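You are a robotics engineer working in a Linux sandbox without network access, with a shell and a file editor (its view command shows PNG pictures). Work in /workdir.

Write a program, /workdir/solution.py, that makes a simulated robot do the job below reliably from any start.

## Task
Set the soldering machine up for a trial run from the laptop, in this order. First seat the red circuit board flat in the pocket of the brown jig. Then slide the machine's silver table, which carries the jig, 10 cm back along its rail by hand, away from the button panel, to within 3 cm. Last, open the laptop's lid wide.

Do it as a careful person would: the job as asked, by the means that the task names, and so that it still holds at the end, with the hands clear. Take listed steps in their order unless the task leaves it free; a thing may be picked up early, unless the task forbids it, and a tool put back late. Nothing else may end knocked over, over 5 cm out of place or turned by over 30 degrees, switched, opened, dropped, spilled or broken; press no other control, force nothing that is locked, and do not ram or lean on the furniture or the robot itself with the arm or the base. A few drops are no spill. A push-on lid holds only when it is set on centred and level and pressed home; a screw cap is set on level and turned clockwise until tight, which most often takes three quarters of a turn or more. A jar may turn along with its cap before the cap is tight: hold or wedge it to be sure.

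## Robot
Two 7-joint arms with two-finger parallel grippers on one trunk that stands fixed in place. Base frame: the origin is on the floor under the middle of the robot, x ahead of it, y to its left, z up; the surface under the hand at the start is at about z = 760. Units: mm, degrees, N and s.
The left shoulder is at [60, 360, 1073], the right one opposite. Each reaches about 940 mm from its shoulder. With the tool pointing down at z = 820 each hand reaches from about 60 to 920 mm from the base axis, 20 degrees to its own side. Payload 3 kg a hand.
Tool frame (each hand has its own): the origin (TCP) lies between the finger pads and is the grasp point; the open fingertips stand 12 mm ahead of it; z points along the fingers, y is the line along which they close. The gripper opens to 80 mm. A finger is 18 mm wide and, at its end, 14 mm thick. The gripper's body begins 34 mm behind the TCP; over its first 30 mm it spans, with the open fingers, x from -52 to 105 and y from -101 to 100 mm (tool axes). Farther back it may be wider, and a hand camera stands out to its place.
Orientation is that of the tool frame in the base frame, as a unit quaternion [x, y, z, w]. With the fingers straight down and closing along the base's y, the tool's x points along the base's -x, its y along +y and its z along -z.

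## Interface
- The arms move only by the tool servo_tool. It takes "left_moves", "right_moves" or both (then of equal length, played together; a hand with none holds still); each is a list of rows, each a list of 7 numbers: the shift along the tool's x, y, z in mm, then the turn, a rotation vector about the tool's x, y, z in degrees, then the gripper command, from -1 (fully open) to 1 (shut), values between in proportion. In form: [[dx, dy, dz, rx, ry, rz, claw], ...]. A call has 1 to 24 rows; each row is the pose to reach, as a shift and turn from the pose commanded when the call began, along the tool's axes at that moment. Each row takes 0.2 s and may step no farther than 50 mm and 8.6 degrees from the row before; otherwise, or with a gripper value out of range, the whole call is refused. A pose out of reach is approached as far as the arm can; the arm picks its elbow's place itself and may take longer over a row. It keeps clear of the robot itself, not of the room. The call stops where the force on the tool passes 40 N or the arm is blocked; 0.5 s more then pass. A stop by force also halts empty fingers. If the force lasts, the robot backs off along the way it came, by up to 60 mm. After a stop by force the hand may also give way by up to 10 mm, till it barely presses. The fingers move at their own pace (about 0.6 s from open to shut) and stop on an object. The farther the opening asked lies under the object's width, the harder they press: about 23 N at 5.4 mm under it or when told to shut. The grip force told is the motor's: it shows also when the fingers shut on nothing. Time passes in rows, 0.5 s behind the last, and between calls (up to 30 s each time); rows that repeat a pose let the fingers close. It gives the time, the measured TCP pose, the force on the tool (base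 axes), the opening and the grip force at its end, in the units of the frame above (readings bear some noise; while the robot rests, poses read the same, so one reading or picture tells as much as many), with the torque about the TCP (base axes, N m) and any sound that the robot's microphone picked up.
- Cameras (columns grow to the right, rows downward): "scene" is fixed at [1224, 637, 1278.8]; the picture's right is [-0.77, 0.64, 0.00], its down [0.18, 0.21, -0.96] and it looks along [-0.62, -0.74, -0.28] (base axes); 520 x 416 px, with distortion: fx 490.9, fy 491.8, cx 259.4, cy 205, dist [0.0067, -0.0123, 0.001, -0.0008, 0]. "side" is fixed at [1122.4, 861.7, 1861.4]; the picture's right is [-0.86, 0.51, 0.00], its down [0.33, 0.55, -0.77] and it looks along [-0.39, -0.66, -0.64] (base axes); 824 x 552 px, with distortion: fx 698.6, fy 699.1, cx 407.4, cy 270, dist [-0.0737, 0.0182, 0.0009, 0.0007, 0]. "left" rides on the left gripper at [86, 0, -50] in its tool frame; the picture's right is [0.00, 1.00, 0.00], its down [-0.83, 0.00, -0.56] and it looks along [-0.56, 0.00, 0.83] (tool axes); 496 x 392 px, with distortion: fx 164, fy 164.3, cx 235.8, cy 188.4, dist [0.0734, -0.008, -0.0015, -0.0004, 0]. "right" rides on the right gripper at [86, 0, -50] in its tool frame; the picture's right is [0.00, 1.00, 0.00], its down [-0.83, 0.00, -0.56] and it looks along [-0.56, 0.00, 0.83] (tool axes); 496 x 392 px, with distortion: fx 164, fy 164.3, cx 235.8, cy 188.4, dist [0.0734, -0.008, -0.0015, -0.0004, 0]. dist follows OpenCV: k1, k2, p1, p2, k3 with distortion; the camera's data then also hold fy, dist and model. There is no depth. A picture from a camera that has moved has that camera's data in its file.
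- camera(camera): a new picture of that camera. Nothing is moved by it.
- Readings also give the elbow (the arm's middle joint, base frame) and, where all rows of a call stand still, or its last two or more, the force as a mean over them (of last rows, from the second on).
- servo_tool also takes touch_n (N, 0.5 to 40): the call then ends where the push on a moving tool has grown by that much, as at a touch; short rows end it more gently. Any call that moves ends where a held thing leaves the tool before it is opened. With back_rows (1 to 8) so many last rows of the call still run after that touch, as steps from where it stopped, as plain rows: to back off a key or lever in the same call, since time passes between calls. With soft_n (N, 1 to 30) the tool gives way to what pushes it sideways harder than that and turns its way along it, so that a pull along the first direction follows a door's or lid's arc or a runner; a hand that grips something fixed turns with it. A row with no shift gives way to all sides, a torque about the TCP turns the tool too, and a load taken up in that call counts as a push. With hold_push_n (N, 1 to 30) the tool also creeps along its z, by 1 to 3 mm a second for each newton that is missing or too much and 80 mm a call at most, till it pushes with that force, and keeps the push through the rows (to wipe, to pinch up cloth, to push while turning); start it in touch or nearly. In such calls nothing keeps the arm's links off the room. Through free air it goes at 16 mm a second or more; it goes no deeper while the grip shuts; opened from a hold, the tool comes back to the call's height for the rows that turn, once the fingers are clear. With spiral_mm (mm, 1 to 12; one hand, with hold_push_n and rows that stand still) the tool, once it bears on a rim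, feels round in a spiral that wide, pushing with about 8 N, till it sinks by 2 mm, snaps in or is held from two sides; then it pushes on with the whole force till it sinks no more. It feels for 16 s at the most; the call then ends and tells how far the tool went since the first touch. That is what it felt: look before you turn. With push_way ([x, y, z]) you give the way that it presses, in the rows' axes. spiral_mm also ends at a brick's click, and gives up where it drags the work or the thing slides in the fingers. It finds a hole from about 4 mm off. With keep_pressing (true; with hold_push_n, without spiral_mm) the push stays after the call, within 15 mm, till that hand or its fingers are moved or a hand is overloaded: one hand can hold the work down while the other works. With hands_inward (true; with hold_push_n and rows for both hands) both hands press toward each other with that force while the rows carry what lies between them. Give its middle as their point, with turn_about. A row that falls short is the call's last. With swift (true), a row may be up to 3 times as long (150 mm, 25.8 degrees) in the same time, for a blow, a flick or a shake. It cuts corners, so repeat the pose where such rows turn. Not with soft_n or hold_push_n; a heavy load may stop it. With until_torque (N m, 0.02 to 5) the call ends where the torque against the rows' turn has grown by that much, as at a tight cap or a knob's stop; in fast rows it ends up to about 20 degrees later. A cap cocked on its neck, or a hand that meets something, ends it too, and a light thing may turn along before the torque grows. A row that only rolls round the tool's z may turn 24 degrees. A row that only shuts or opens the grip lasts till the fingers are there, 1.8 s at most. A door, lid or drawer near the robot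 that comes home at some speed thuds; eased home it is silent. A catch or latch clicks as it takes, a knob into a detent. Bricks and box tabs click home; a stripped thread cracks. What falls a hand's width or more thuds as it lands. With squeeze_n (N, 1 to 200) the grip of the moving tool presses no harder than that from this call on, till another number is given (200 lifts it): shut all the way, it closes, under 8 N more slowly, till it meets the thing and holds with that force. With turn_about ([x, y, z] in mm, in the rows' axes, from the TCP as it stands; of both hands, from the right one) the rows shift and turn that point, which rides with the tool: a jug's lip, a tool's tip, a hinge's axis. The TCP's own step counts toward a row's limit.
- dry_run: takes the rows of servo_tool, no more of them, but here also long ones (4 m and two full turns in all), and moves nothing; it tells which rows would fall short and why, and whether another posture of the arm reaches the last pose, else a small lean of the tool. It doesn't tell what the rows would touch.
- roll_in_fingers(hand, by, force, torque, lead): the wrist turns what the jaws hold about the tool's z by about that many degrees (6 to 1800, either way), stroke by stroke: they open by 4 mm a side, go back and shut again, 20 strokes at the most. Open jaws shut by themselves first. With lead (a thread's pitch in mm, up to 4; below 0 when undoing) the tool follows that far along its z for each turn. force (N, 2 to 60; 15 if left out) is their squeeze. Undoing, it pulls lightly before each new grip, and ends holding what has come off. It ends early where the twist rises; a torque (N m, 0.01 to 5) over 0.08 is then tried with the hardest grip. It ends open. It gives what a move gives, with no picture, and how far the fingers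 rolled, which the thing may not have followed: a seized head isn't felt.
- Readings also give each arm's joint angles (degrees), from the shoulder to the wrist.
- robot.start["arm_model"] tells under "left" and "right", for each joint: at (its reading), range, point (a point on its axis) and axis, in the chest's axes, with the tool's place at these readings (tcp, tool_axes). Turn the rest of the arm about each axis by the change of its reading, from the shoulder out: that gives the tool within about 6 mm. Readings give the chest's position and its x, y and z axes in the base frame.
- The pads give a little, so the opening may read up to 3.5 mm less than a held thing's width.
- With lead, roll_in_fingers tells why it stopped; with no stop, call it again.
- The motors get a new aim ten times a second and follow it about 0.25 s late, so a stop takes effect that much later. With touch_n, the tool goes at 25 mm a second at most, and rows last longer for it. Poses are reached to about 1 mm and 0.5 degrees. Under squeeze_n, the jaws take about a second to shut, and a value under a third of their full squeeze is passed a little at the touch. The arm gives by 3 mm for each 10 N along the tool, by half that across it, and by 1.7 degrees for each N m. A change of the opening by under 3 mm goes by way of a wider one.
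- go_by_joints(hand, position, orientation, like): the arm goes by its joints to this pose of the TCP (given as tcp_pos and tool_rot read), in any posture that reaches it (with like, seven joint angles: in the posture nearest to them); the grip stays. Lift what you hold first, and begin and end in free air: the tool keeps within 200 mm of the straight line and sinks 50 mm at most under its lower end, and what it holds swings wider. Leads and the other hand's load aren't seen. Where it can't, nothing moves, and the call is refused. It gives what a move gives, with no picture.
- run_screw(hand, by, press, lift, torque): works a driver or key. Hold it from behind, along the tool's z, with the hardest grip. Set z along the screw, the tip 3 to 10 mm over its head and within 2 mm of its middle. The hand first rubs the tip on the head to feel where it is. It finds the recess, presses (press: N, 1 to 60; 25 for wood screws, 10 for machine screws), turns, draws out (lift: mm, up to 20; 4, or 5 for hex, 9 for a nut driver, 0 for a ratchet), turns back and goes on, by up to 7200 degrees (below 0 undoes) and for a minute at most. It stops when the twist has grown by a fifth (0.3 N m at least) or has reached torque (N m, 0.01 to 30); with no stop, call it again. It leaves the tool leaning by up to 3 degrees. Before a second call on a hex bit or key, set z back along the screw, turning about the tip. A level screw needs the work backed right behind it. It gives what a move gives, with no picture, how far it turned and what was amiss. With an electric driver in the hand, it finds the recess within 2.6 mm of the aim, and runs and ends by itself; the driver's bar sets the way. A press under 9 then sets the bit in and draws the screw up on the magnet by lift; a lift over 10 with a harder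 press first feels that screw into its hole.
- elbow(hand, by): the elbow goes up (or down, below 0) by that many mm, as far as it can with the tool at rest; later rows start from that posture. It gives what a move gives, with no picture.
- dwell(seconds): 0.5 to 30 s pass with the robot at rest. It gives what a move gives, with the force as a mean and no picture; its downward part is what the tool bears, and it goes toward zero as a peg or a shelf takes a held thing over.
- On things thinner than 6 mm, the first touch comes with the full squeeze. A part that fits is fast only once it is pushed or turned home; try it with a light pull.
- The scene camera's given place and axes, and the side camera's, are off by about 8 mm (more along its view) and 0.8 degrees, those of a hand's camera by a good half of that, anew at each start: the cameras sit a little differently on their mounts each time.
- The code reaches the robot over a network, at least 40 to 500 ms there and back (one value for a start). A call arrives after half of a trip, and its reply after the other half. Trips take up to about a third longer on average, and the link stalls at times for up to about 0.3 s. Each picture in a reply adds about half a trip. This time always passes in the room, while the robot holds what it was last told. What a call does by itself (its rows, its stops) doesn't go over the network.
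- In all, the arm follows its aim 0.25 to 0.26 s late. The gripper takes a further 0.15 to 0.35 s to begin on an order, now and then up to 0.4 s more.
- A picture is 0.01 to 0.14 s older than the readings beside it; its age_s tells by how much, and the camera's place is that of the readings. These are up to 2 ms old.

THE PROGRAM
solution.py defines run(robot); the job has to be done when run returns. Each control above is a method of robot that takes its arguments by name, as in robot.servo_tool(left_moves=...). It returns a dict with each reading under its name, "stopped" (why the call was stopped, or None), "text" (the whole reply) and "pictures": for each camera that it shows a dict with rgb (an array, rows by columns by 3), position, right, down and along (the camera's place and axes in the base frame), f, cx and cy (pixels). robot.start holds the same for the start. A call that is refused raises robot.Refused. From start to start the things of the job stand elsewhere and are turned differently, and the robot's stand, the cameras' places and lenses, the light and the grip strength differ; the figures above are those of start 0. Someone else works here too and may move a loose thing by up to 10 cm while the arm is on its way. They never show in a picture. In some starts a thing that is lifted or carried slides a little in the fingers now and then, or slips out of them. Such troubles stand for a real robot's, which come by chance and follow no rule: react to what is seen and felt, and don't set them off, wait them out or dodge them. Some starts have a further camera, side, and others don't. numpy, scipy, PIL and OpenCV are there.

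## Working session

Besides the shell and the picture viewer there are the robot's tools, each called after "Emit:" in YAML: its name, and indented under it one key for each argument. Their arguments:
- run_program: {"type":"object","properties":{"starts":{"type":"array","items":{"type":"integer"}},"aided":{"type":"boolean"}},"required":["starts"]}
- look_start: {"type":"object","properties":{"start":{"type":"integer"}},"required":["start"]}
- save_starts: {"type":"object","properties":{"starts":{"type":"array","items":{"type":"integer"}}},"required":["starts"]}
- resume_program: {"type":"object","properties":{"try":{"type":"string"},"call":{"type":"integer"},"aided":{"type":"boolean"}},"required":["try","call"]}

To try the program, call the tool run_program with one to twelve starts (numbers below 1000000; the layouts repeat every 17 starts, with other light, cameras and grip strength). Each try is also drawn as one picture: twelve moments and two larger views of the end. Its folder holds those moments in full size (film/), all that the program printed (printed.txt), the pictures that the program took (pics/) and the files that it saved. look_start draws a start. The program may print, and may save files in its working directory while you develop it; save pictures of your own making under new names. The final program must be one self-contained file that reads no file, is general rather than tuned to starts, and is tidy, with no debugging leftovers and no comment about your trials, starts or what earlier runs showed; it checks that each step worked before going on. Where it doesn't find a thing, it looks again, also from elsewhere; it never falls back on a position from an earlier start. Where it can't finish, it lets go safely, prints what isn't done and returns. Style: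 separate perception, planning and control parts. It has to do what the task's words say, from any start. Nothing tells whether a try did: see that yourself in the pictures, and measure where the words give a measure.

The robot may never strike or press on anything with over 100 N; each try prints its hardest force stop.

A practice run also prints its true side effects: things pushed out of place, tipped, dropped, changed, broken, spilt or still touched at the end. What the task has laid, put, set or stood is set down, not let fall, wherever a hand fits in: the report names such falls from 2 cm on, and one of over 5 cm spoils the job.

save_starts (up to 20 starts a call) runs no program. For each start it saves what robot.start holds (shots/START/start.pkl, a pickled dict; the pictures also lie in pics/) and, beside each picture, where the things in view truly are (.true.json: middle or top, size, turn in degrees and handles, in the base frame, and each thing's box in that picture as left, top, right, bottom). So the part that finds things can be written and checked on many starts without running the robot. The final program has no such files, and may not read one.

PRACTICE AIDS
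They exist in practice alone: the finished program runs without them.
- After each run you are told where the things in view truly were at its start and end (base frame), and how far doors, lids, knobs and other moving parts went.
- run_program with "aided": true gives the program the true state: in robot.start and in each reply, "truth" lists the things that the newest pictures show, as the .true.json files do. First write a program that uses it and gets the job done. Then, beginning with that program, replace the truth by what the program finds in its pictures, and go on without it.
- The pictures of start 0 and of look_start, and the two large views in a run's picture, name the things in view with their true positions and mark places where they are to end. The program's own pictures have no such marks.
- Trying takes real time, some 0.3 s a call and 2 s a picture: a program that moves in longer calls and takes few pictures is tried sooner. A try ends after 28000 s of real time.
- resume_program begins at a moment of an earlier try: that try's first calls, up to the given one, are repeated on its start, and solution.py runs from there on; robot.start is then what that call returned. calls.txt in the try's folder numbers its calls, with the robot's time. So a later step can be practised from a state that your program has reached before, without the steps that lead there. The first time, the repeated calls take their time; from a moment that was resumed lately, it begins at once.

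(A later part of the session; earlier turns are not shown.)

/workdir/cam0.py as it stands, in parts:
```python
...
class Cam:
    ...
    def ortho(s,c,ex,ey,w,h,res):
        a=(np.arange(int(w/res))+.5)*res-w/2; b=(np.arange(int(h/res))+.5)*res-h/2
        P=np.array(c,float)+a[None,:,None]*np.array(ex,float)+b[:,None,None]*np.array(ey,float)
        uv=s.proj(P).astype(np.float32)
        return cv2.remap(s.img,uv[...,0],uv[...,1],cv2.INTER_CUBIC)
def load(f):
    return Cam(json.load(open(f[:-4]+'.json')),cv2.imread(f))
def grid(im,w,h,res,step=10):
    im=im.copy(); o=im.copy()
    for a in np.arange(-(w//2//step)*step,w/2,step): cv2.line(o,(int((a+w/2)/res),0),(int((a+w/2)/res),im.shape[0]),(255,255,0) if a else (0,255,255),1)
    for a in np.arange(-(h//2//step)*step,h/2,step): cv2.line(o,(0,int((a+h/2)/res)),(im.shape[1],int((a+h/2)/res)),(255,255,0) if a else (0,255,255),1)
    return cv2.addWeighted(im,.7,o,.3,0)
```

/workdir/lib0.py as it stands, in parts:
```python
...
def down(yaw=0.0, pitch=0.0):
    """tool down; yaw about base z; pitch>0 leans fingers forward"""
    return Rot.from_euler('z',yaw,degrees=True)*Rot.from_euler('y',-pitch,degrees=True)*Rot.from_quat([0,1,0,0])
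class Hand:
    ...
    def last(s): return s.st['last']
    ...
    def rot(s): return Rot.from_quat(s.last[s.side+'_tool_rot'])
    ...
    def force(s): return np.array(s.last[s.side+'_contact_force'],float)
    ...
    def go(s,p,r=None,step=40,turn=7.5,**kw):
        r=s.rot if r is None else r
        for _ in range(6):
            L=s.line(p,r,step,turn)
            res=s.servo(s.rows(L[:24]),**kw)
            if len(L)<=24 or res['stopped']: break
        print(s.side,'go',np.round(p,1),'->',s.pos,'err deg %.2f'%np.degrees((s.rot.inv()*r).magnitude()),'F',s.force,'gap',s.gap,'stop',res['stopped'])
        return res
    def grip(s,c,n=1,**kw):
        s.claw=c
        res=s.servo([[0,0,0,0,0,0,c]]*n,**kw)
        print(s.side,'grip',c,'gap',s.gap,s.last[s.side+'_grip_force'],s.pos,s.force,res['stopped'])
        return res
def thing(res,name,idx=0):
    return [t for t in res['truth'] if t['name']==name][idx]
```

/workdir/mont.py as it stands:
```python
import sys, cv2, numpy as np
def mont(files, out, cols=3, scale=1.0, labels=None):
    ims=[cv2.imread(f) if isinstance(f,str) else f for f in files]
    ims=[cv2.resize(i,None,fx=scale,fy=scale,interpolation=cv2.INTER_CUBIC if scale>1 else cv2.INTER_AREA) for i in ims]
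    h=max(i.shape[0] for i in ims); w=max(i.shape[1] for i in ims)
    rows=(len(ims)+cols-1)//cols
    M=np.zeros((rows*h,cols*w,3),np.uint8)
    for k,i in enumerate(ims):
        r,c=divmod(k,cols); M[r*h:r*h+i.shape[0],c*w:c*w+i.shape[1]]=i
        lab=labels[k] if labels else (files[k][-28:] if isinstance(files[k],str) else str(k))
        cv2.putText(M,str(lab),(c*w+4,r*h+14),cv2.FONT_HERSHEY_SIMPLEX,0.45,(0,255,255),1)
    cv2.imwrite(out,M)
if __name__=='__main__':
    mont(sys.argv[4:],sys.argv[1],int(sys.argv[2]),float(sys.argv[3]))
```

View /workdir/v/a.png

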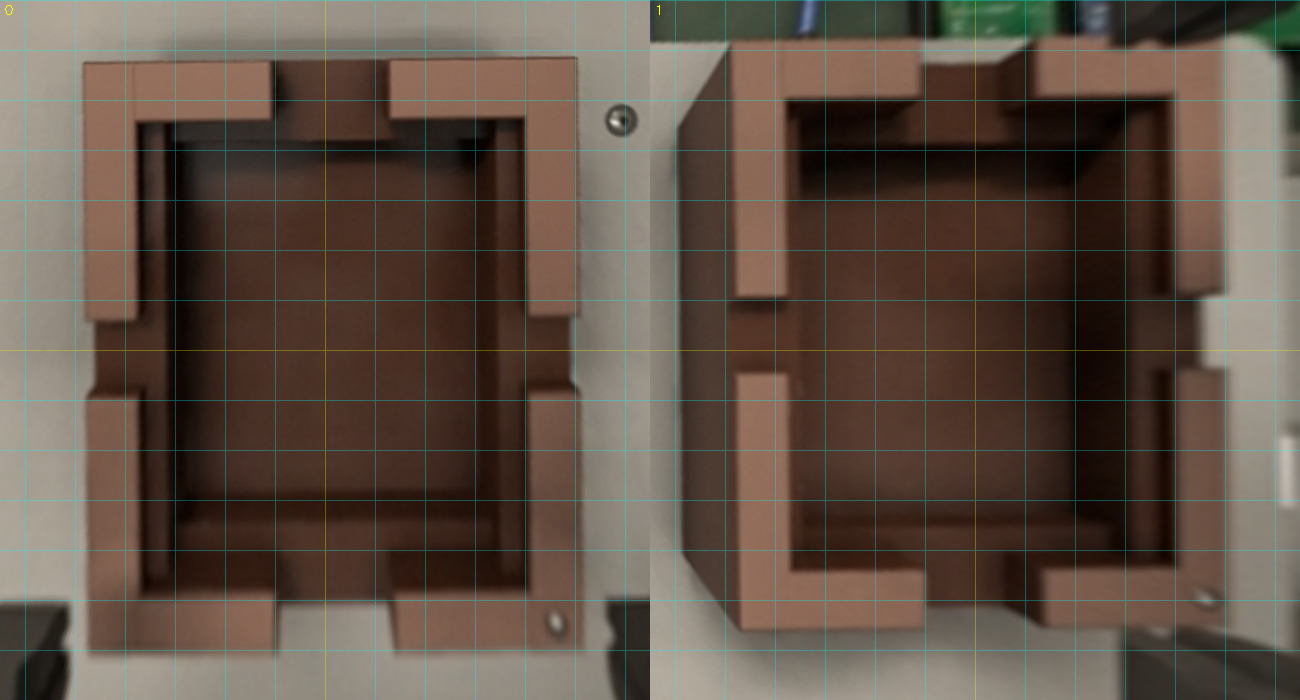

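Emit:
run_program:
  starts: [0]
  aided: true

```text
start 0: the program ran to its end; ended at 54 s after 29 calls; force stops 0; side effects: none; picture: runs/003_start0/film.png
truly, at the start (base frame, mm): circuit board middle [265.0, 26.0, 766.0], turned 71.0 degrees; jig pocket top [780.0, 270.0, 960.0], turned -90.0 degrees; sliding table middle [854.0, 250.0, 929.0], slid to -0.0 (shut 0.0, open 380.0); laptop lid middle [802.0, -265.0, 791.0], turned to -0.0 degrees (shut 0.0, open 135.0); board jig middle [780.0, 270.0, 956.0], turned -90.0 degrees; blue in button middle [695.0, 237.0, 844.0], slid to -0.0 (shut 0.0, open 3.0); yellow reset button middle [695.0, 211.0, 812.0], slid to -0.0 (shut 0.0, open 3.0); white out button middle [695.0, 237.0, 812.0], slid to -0.0 (shut 0.0, open 3.0); table power switch middle [695.0, 27.0, 816.0], turned to 12.0 degrees (shut -12.0, open 12.0); red emergency stop middle [681.0, -2.0, 822.0], slid to 0.0 (shut 0.0, open 6.0); circuit board middle [535.0, 214.0, 769.0], turned -91.0 degrees; blue board tray middle [535.0, 122.0, 766.0], turned -90.0 degrees
truly, at the end (base frame, mm): circuit board middle [254.0, -49.0, 766.0], turned 69.0 degrees; jig pocket top [780.0, 270.0, 960.0], turned -90.0 degrees; sliding table middle [854.0, 250.0, 929.0], slid to -0.0 (shut 0.0, open 380.0); laptop lid middle [802.0, -265.0, 791.0], turned to -0.0 degrees (shut 0.0, open 135.0); job card middle [530.0, -160.0, 761.0], turned -93.0 degrees; rubber stamp middle [515.0, -300.0, 794.0], turned -85.0 degrees; blue board tray middle [535.0, 122.0, 766.0], turned -90.0 degrees; red emergency stop middle [681.0, -2.0, 822.0], slid to 0.0 (shut 0.0, open 6.0); circuit board middle [535.0, 214.0, 769.0], turned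 -91.0 degrees; ink pad middle [535.0, -405.0, 766.0], turned -88.0 degrees; tester lid middle [360.0, -460.0, 843.0], turned to -0.0 degrees (shut 0.0, open 105.0); usb lead middle [730.0, -76.0, 768.0]; green cycle button middle [695.0, 212.0, 844.0], slid to -0.0 (shut 0.0, open 3.0); yellow reset button middle [695.0, 211.0, 812.0], slid to -0.0 (shut 0.0, open 3.0); white out button middle [695.0, 237.0, 812.0], slid to -0.0 (shut 0.0, open 3.0); board tester middle [365.0, -500.0, 803.0], turned -90.0 degrees
truly, parts that move: sliding table slides from 0 (shut) to 380 (open) mm: -0 at the start, -0 to -0 on the way, -0 at the end; laptop lid turns from 0 (shut) to 135 (open) degrees: -0 at the start, -0 to -0 on the way, -0 at the end; blue in button slides from 0 (shut) to 3 (open) mm: -0 at the start, -0 to -0 on the way, -0 at the end; yellow reset button slides from 0 (shut) to 3 (open) mm: -0 at the start, -0 to -0 on the way, -0 at the end; white out button slides from 0 (shut) to 3 (open) mm: -0 at the start, -0 to -0 on the way, -0 at the end; table power switch turns from -12 (shut) to 12 (open) degrees: 12 at the start, 12 to 12 on the way, 12 at the end; red emergency stop slides from 0 (shut) to 6 (open) mm: 0 at the start, 0 to 0 on the way, 0 at the end; tester lid turns from 0 (shut) to 105 (open) degrees: -0 at the start, -0 to -0 on the way, -0 at the end
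right go [ 710. -231.  991.] -> [ 707.8 -230.9  990.6] err deg 0.19 F [0.1 0.1 0.9] gap 80.0 stop None
right go [ 672.4 -217.3  911. ] -> [ 673.9 -217.1  911.4] err deg 0.20 F [-1.   0.8  0. ] gap 80.0 stop None
right go [ 691.2 -224.2  826. ] -> [ 692.  -224.8  826.6] err deg 0.24 F [-0.2  0.1  1.2] gap 80.0 stop None
right go [ 691.2 -224.2  911. ] -> [ 689.2 -223.5  911.4] err deg 0.04 F [ 0.9 -0.3  0.1] gap 80.0 stop None
right go [ 658.7 -372.   911. ] -> [ 659.8 -372.4  909.3] err deg 0.44 F [ 0.1 -0.9 -0.7] gap 80.0 stop None
right go [ 658.7 -372.   821. ] -> [ 658.1 -372.5  822.8] err deg 0.25 F [-0.1  0.1  0.8] gap 80.0 stop None
right go [ 658.7 -372.   991. ] -> [ 659. -371.  989.] err deg 0.57 F [ 0.2 -0.5  0.6] gap 80.0 stop None
right go [ 450 -250 1000] -> [ 450.4 -250.8  999.4] err deg 0.32 F [-0.1  0.7 -1.1] gap 80.0 stop None
left go [ 400  150 1000] -> [401.7 150.2 997.2] err deg 0.11 F [-0.2  0.6  0.1] gap 80.2 stop None
left go [265.  26. 866.] -> [264.6  26.2 870.3] err deg 0.11 F [-0.3  0.6  0.2] gap 80.2 stop None
left go [265.  26. 796.] -> [264.4  26.3 796.8] err deg 0.16 F [-0.4 -0.7  0.4] gap 80.2 stop None
left go [265.  26. 796.] -> [264.8  26.1 794.9] err deg 0.34 F [ 0.6  0.9 -0.5] gap 80.2 stop None
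left go [265.  26. 778.] -> [264.6  25.9 782.8] err deg 1.40 F [-2.6  5.8 18.7] gap 78.9 stop None
left grip 1 gap 0.0 18.1 [264.2  21.8 782.6] [-3.5 -6.7 14.2] None
left go [265.  26. 866.] -> [265.2  27.4 860.3] err deg 1.96 F [-0.1  0.  -0.7] gap 0.0 stop None
left go [ 450    0 1000] -> [ 450.   -0. 1001.] err deg 0.38 F [ 0.  -0.3  0.1] gap 0.0 stop None
right go [ 450 -250 1000] -> [ 450.1 -249.2 1000.1] err deg 0.52 F [ 1.4 -0.2 -0.5] gap 80.0 stop None
right go [ 450 -110 1000] -> [ 449.7 -109.4  998.9] err deg 0.18 F [ 1.1  0.3 -0.3] gap 80.0 stop None
right go [ 450 -110  960] -> [ 449.4 -109.3  961.4] err deg 0.33 F [-0.8  0.  -0.7] gap 80.0 stop None
right go [ 450 -150  960] -> [ 450.  -150.1  960. ] err deg 0.33 F [-0.7  0.7 -1. ] gap 80.0 stop None
left go [ 450    0 1000] -> [ 450.2   -1.8 1000. ] err deg 0.30 F [ 0.4  0.1 -0.2] gap 0.0 stop None
```

```bash
cd /workdir; ls runs/003_start0/pics/*.png | xargs -n1 basename | tr '\n' ' '; python3 mont.py v/a.png 2 1.5 $(ls runs/003_start0/pics/*.png | sed -n 5,8p)
```

```text
000_left.png 000_right.png 000_scene.png 000_side.png 005_right.png 010_right.png 020_left.png 023_left.png 025_left.png 030_right.png 032_right.png 037_right.png 
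```

View /workdir/v/a.png

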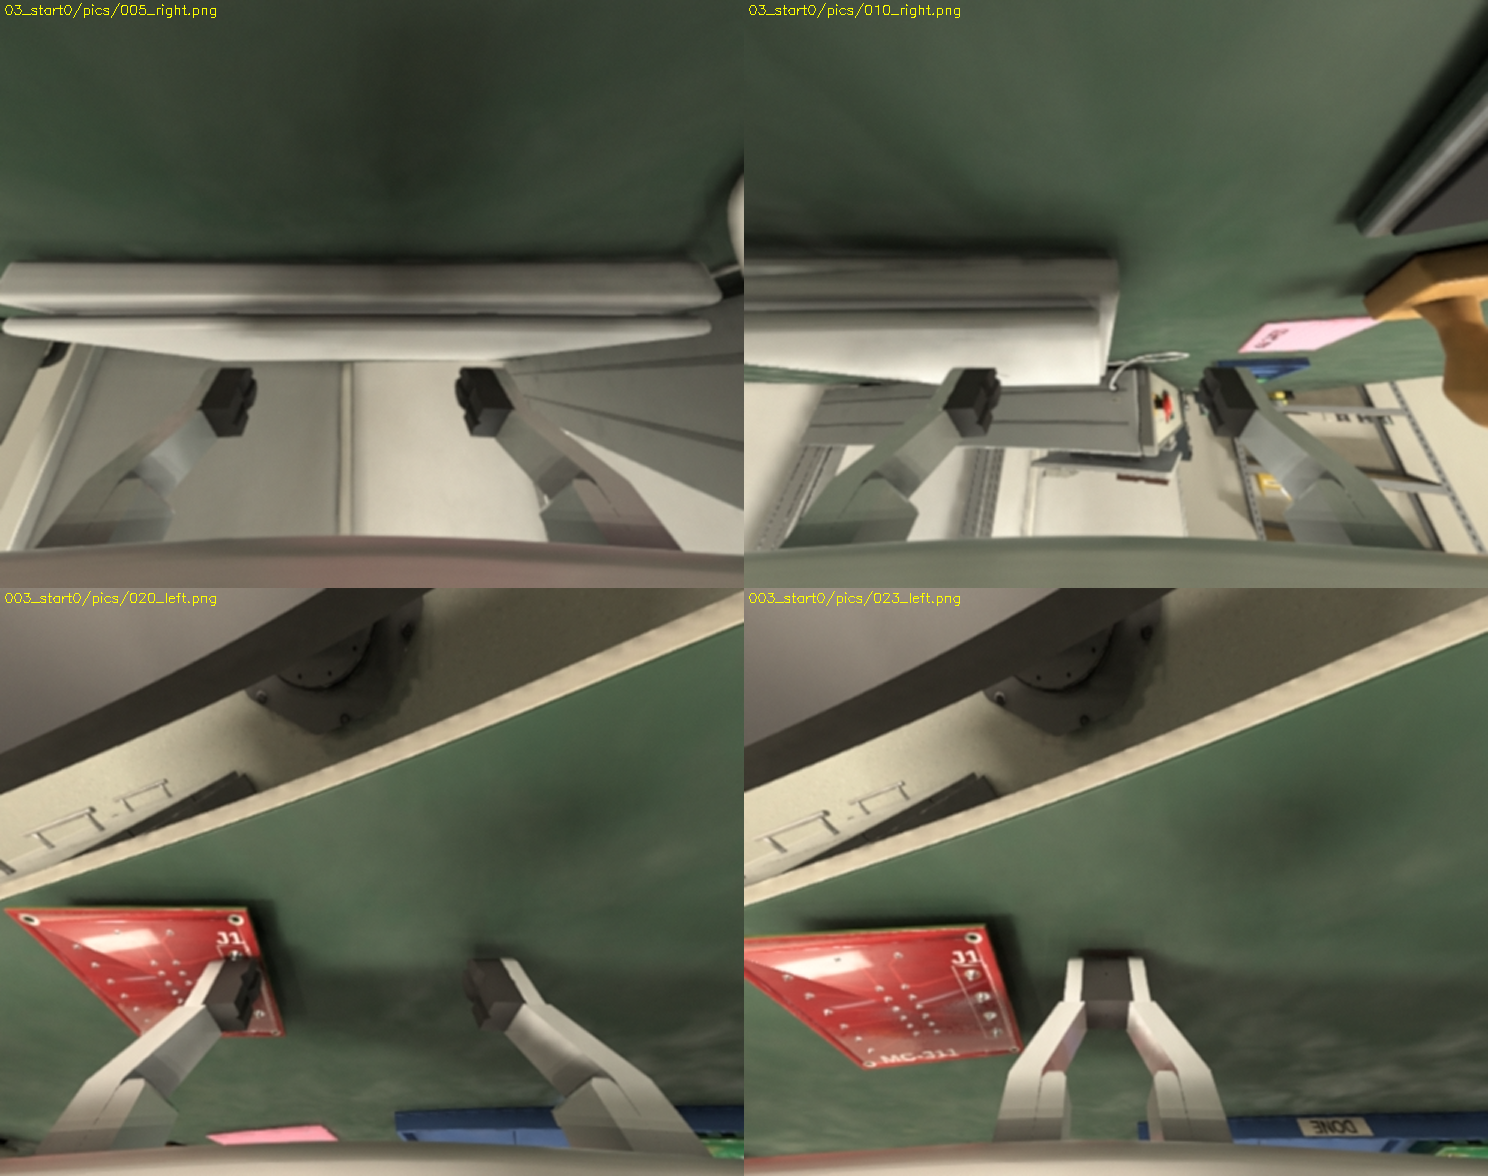

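```bash
cd /workdir; python3 - <<'E'
from cam0 import *
from mont import mont
f=np.array([.94,-.342,0]); a=np.array([.342,.94,0]); H=np.array([710,-231,791.])
c=load('runs/003_start0/pics/005_right.png'); print((c.p-H)@f,(c.p-H)@a,c.p[2])
i1=grid(c.ortho(H+[0,0,-11],a,[0,0,-1],340,60,.25),340,60,.25)
c=load('runs/003_start0/pics/010_right.png'); print((c.p-H)@f,(c.p-H)@a,c.p[2])
i2=grid(c.ortho(H-155*a+[0,0,-11],f,[0,0,-1],136,60,.1),136,60,.1)
c=load('runs/002_start0/pics/025_right.png')
i3=grid(c.ortho(H+100*f+[0,0,3],a,f,340,240,.5),340,240,.5,20)
cv2.imwrite('v/a.png',np.vstack([i1,i2,np.hstack([i3,np.zeros_like(i3)])]))
E
```

```text
-118.70340000000003 -1.994400000000033 818.8
-0.5296 -251.611 823.8
```

View /workdir/v/a.png

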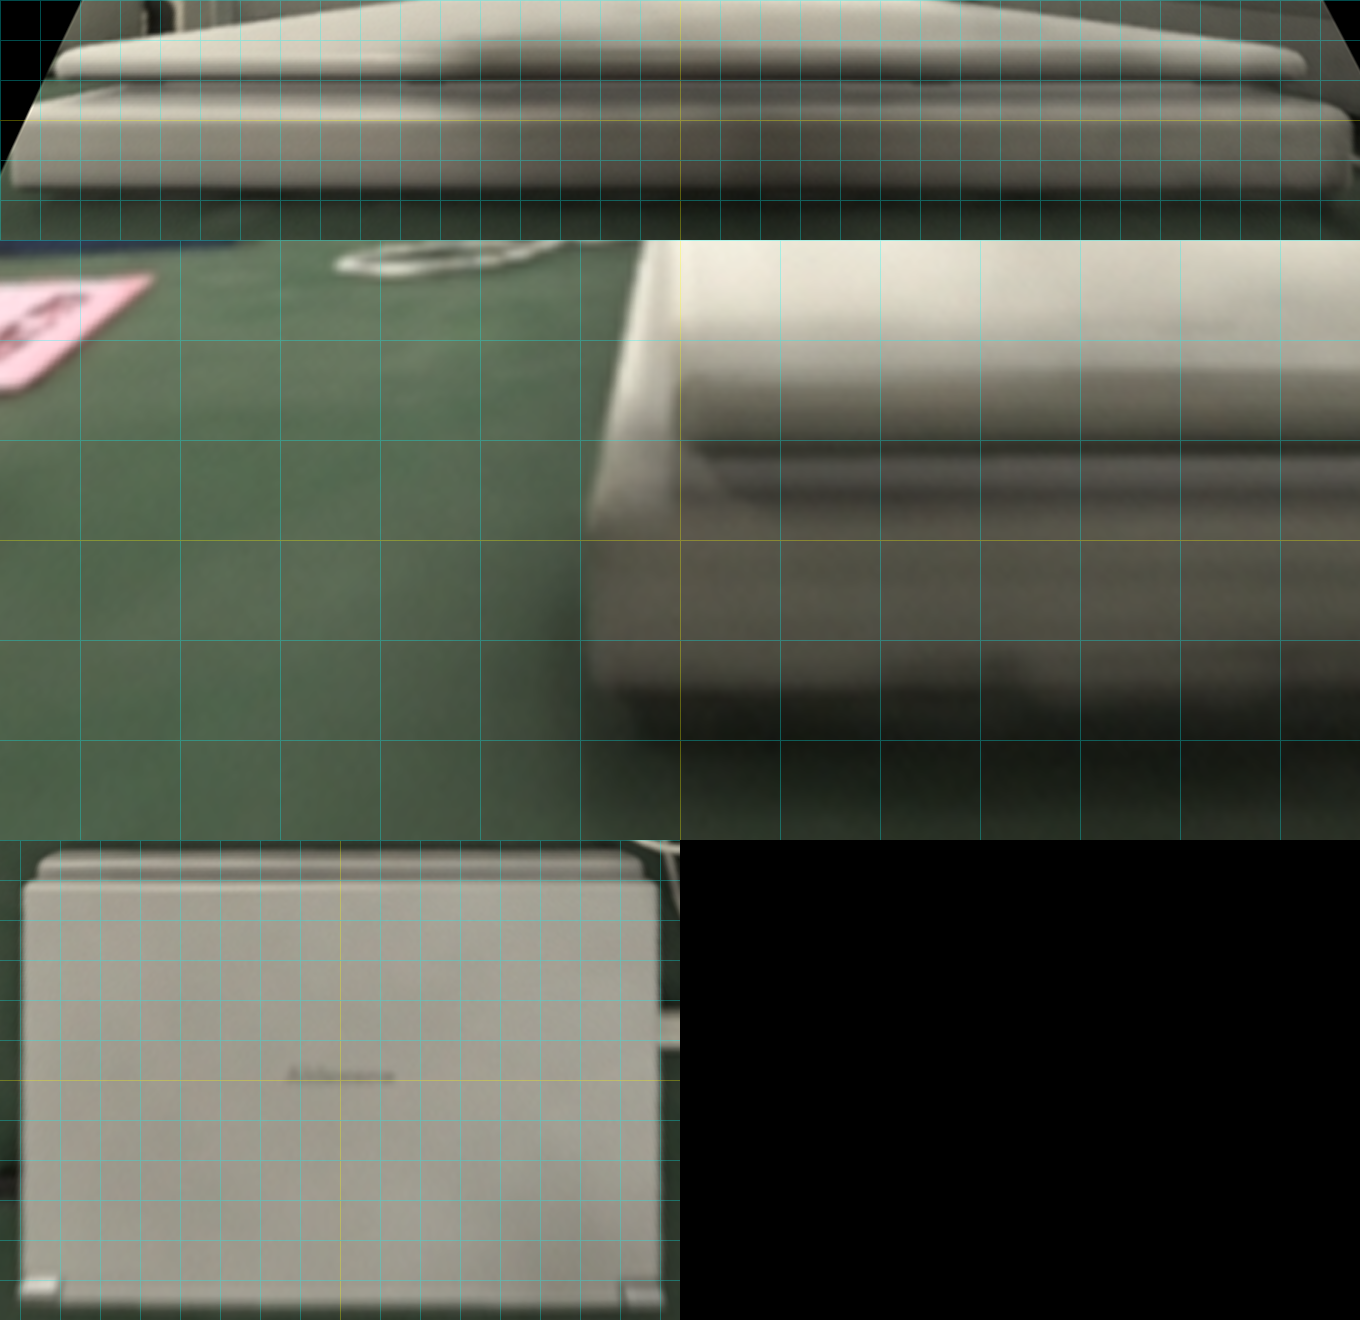

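```bash
cd /workdir; cat > e3.py <<'E'
def run(robot):
    st={'last':robot.start}
    L=Hand(robot,'left',st); R=Hand(robot,'right',st)
    lap=thing(robot.start,'laptop lid')
    H=np.array(lap['handles'][0]); z=np.array([0,0,1.])
    f=np.array([.9397,-.342,0]); a=np.array([.342,.9397,0])
    def rep(tag):
        c=R.pos+R.rot.apply([-9,0,12])-H
        t=[t for t in R.last['truth'] if t['name'] in('laptop lid',)]
        print('##',tag,'corner f %.1f z %.1f'%(c@f,c[2]+H[2]),'F f %.1f z %.1f'%(R.force@f,R.force[2]),R.last['stopped'],[(x.get('now'),x['centre']) for x in t])
    def corner(ff,zz,r): return H+ff*f+z*(zz-H[2])-r.apply([-9,0,12])
    R.claw=1
    R.go(H+[0,0,200],down(-20))
    r=down(-20,0)
    for ff in (30,):
        R.go(corner(ff,810,r),r); R.grip(1,2)
        R.go(corner(ff,780,r),r,step=2,touch_n=2); rep('lid top')
        R.grip(1,3); rep('rest')
        R.go(corner(ff,810,r),r)
    R.go(corner(-3,805,r),r); R.go(corner(-3,805,r),r)
    R.go(corner(-3,770,r),r,step=2,touch_n=2); rep('base top')
    R.grip(1,3); rep('rest')
    R.go(corner(-3,810,r),r)
    r=down(-20,15)
    R.go(corner(-4,805,r),r); R.go(corner(-4,805,r),r)
    R.go(corner(-4,770,r),r,step=2,touch_n=2); rep('base edge')
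    R.go(R.pos+2*z,r); rep('up')
    R.go(R.pos+12*f,r,step=1,touch_n=3); rep('lid front')
    for k in range(6):
        w=R.rot.inv().apply(f)
        R.go(R.pos+5*z,r,step=1,hold_push_n=6,push_way=list(map(float,w))); rep('lift')
    print(R.last['text'])
    robot.camera(camera='right'); robot.camera(camera='side')
    R.go(R.pos-20*f,r); rep('back')
E
cat lib0.py e3.py > solution.py
```

```text
(no output)
```

Emit:
run_program:
  starts: [0]
  aided: true

```text
start 0: the program ran to its end; ended at 43 s after 25 calls; force stops 0; side effects: none; picture: runs/004_start0/film.png
truly, at the start (base frame, mm): circuit board middle [265.0, 26.0, 766.0], turned 71.0 degrees; jig pocket top [780.0, 270.0, 960.0], turned -90.0 degrees; sliding table middle [854.0, 250.0, 929.0], slid to -0.0 (shut 0.0, open 380.0); laptop lid middle [802.0, -265.0, 791.0], turned to -0.0 degrees (shut 0.0, open 135.0); board jig middle [780.0, 270.0, 956.0], turned -90.0 degrees; blue in button middle [695.0, 237.0, 844.0], slid to -0.0 (shut 0.0, open 3.0); yellow reset button middle [695.0, 211.0, 812.0], slid to -0.0 (shut 0.0, open 3.0); white out button middle [695.0, 237.0, 812.0], slid to -0.0 (shut 0.0, open 3.0); table power switch middle [695.0, 27.0, 816.0], turned to 12.0 degrees (shut -12.0, open 12.0); red emergency stop middle [681.0, -2.0, 822.0], slid to 0.0 (shut 0.0, open 6.0); circuit board middle [535.0, 214.0, 769.0], turned -91.0 degrees; blue board tray middle [535.0, 122.0, 766.0], turned -90.0 degrees
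truly, at the end (base frame, mm): circuit board middle [265.0, 26.0, 766.0], turned 71.0 degrees; jig pocket top [780.0, 270.0, 960.0], turned -90.0 degrees; sliding table middle [854.0, 250.0, 929.0], slid to -0.0 (shut 0.0, open 380.0); laptop lid middle [802.0, -265.0, 791.0], turned to -0.0 degrees (shut 0.0, open 135.0); laptop middle [804.0, -265.0, 772.0], turned -110.0 degrees; usb lead middle [730.0, -76.0, 768.0]; job card middle [530.0, -160.0, 761.0], turned -93.0 degrees; rubber stamp middle [515.0, -300.0, 794.0], turned -85.0 degrees; red emergency stop middle [681.0, -2.0, 822.0], slid to 0.0 (shut 0.0, open 6.0); ink pad middle [535.0, -405.0, 766.0], turned -88.0 degrees; table power switch middle [695.0, 27.0, 816.0], turned to 12.0 degrees (shut -12.0, open 12.0); board jig middle [780.0, 270.0, 956.0], turned -90.0 degrees; blue in button middle [695.0, 237.0, 844.0], slid to -0.0 (shut 0.0, open 3.0); yellow reset button middle [695.0, 211.0, 812.0], slid to -0.0 (shut 0.0, open 3.0); white out button middle [695.0, 237.0, 812.0], slid to -0.0 (shut 0.0, open 3.0); charger lead middle [583.0, -607.0, 767.0]
truly, parts that move: sliding table slides from 0 (shut) to 380 (open) mm: -0 at the start, -0 to -0 on the way, -0 at the end; laptop lid turns from 0 (shut) to 135 (open) degrees: -0 at the start, -0 to -0 on the way, -0 at the end; blue in button slides from 0 (shut) to 3 (open) mm: -0 at the start, -0 to -0 on the way, -0 at the end; yellow reset button slides from 0 (shut) to 3 (open) mm: -0 at the start, -0 to -0 on the way, -0 at the end; white out button slides from 0 (shut) to 3 (open) mm: -0 at the start, -0 to -0 on the way, -0 at the end; table power switch turns from -12 (shut) to 12 (open) degrees: 12 at the start, 12 to 12 on the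 way, 12 at the end; red emergency stop slides from 0 (shut) to 6 (open) mm: 0 at the start, 0 to 0 on the way, 0 at the end
stop stopped in row 4 (right hand): the force on the tool changed by as much as was asked; the commanded pose now lies on the row's line, as far along as the tool got
## lid front corner f -2.2 z 786.1 F f -0.5 z -0.6 stopped in row 4 (right hand): the force on the tool changed by as much as was asked; the commanded pose now lies on the row's line, as far along as the tool got [(-0.0, [802.0, -265.0, 791.0])]
right go [ 696.9 -225.9  800.3] -> [ 698.8 -226.9  799.1] err deg 0.33 F [-5.7  2.1  0.7] gap 0.0 stop None
## lift corner f -0.2 z 789.8 F f -6.1 z 0.7 None [(-0.0, [802.0, -265.0, 791.0])]
right go [ 698.8 -226.9  804.1] -> [ 698.5 -227.3  804.9] err deg 0.31 F [-4.6  0.7 -0.2] gap 0.0 stop None
## lift corner f -0.3 z 795.7 F f -4.6 z -0.2 None [(-0.0, [802.0, -265.0, 791.0])]
right go [ 698.5 -227.3  809.9] -> [ 705.2 -230.4  810.2] err deg 0.44 F [0.4 0.5 0.6] gap 0.0 stop None
## lift corner f 7.1 z 801.0 F f 0.2 z 0.6 None [(-0.0, [802.0, -265.0, 791.0])]
right go [ 705.2 -230.4  815.2] -> [ 714.6 -233.6  815. ] err deg 0.19 F [0.7 0.2 0. ] gap 0.0 stop None
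## lift corner f 17.0 z 805.7 F f 0.6 z 0.0 None [(-0.0, [802.0, -265.0, 791.0])]
right go [ 714.6 -233.6  820. ] -> [ 724.1 -236.8  819.8] err deg 0.20 F [ 0.  -0.1  1.1] gap 0.0 stop None
## lift corner f 27.0 z 810.5 F f 0.0 z 1.1 None [(-0.0, [802.0, -265.0, 791.0])]
right go [ 724.1 -236.8  824.8] -> [ 732.9 -240.3  824.9] err deg 0.36 F [ 0.3 -0.8  0. ] gap 0.0 stop None
## lift corner f 36.5 z 815.7 F f 0.6 z 0.0 None [(-0.0, [802.0, -265.0, 791.0])]
clock: 40.6
left_tcp_pos: [610.4, 190.9, 1180.2]
left_tool_rot: [0.0, 1.0, 0.0, 0.0]
left_contact_force: [0.8, -0.2, 0.0]
left_torque: [0.04, 0.03, 0.04]
left_finger_gap: 80.2
left_grip_force: 0.1
left_joint angles: [11.8, 2.2, 5.4, 99.6, -0.2, 78.1, 17.2]
left_elbow: [150.5, 332.0, 1383.4]
right_tcp_pos: [732.9, -240.3, 824.9]
right_tool_rot: [0.175, 0.976, -0.024, 0.129]
right_contact_force: [0.3, -0.8, 0.0]
right_torque: [-0.03, 0.01, -0.01]
right_finger_gap: 0.0
right_grip_force: 16.4
right_joint angles: [14.5, 38.3, -4.4, 105.7, -13.3, 23.8, 43.4]
right_elbow: [316.0, -298.4, 1270.5]
right joints allow a turn about the tool's z of: [120.0, -280.0]
chest position: [0.1, 0.1, 1073.2]
chest axes: [[1.0, 0.0, 0.0], [0.0, 1.0, 0.0], [0.0, 0.0, 1.0]]
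right go [ 714.1 -233.5  824.9] -> [ 713.5 -232.6  824.7] err deg 0.35 F [-0.3 -0.8  0.2] gap 0.0 stop None
## back corner f 15.7 z 815.5 F f -0.0 z 0.2 None [(-0.0, [802.0, -265.0, 791.0])]
```

```bash
cd /workdir; grep '##' runs/004_start0/printed.txt
```

```text
## lid top corner f 30.7 z 796.4 F f -0.3 z 0.8 stopped in row 9 (right hand): the force on the tool changed by as much as was asked; the commanded pose now lies on the row's line, as far along as the tool got [(-0.0, [802.0, -265.0, 791.0])]
## rest corner f 30.9 z 796.4 F f -0.1 z -0.8 None [(-0.0, [802.0, -265.0, 791.0])]
## base top corner f -2.3 z 784.1 F f -0.4 z -0.3 stopped in row 13 (right hand): the force on the tool changed by as much as was asked; the commanded pose now lies on the row's line, as far along as the tool got [(-0.0, [802.0, -265.0, 791.0])]
## rest corner f -2.3 z 784.1 F f 0.5 z 0.6 None [(-0.0, [802.0, -265.0, 791.0])]
## base edge corner f -4.0 z 785.4 F f 0.4 z -0.5 stopped in row 13 (right hand): the force on the tool changed by as much as was asked; the commanded pose now lies on the row's line, as far along as the tool got [(-0.0, [802.0, -265.0, 791.0])]
## up corner f -4.1 z 786.9 F f -1.0 z -0.6 None [(-0.0, [802.0, -265.0, 791.0])]
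## lid front corner f -2.2 z 786.1 F f -0.5 z -0.6 stopped in row 4 (right hand): the force on the tool changed by as much as was asked; the commanded pose now lies on the row's line, as far along as the tool got [(-0.0, [802.0, -265.0, 791.0])]
## lift corner f -0.2 z 789.8 F f -6.1 z 0.7 None [(-0.0, [802.0, -265.0, 791.0])]
## lift corner f -0.3 z 795.7 F f -4.6 z -0.2 None [(-0.0, [802.0, -265.0, 791.0])]
## lift corner f 7.1 z 801.0 F f 0.2 z 0.6 None [(-0.0, [802.0, -265.0, 791.0])]
## lift corner f 17.0 z 805.7 F f 0.6 z 0.0 None [(-0.0, [802.0, -265.0, 791.0])]
## lift corner f 27.0 z 810.5 F f 0.0 z 1.1 None [(-0.0, [802.0, -265.0, 791.0])]
## lift corner f 36.5 z 815.7 F f 0.6 z 0.0 None [(-0.0, [802.0, -265.0, 791.0])]
## back corner f 15.7 z 815.5 F f -0.0 z 0.2 None [(-0.0, [802.0, -265.0, 791.0])]
```

```bash
cd /workdir; cat > e4.py <<'E'
def run(robot):
    st={'last':robot.start}
    L=Hand(robot,'left',st); R=Hand(robot,'right',st)
    lap=thing(robot.start,'laptop lid')
    var={610.4:'A',537.4:'B',573.2:'C',566.2:'D'}[robot.start['left_tcp_pos'][0]]
    H=np.array(lap['handles'][0]); z=np.array([0,0,1.])
    f=np.array([.9397,-.342,0]); a=np.array([.342,.9397,0])
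    if var=='A': r=down(-20,15); tip=[-9,0,12]; way=f; O=H; R.claw=1
    if var=='B': r=down(-20,15)*Rot.from_euler('z',90,degrees=True); tip=[0,-40,12]; way=f; O=H; R.claw=-1
    if var=='C': r=down(70,45); tip=[-9,0,12]; way=a; O=H+30*f-160*a; R.claw=1
    if var=='D': r=down(-20,8); tip=[-9,0,12]; way=f; O=H; R.claw=1
    if var=='B' and r.apply([0,1,0])@f<0: tip=[0,40,12]
    def rep(tag):
        c=R.pos+R.rot.apply(tip)-O
        t=[t for t in R.last['truth'] if t['name'] in('laptop lid',)]
        print('##',var,tag,'corner f %.1f z %.1f'%(c@way,c[2]+H[2]),'F f %.1f z %.1f'%(R.force@way,R.force[2]),(R.last['stopped'] or '')[:20],[(x.get('now'),x['pivot']) for x in t])
    def corner(ff,zz,r): return O+ff*way+z*(zz-H[2])-r.apply(tip)
    R.go(H+[0,0,200],down(-20))
    R.go(corner(-5,860,r),r)
    w=list(map(float,r.inv().apply(way)))
    if var in 'ABD':
        R.go(corner(-3,800,r),r); R.go(corner(-3,800,r),r)
        R.go(corner(-3,775,r),r,step=2,touch_n=2); rep('base edge')
        R.go(R.pos+.5*z,r); rep('up')
    else:
        R.go(corner(-8,786,r),r); R.go(corner(-8,785.5,r),r); rep('at')
        R.go(corner(6,785.5,r),r,step=1,touch_n=2); rep('touch')
    N={'A':12,'B':10,'C':5,'D':16}[var]
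    R.grip(R.claw,10,hold_push_n=N,push_way=w); rep('push')
    for k in range(6):
        R.go(R.pos+3*z,r,step=1,hold_push_n=N,push_way=w); rep('lift')
    robot.camera(camera='right')
    R.go(R.pos-25*way,r); rep('back')
E
cat lib0.py e4.py > solution.py
```

```text
(no output)
```

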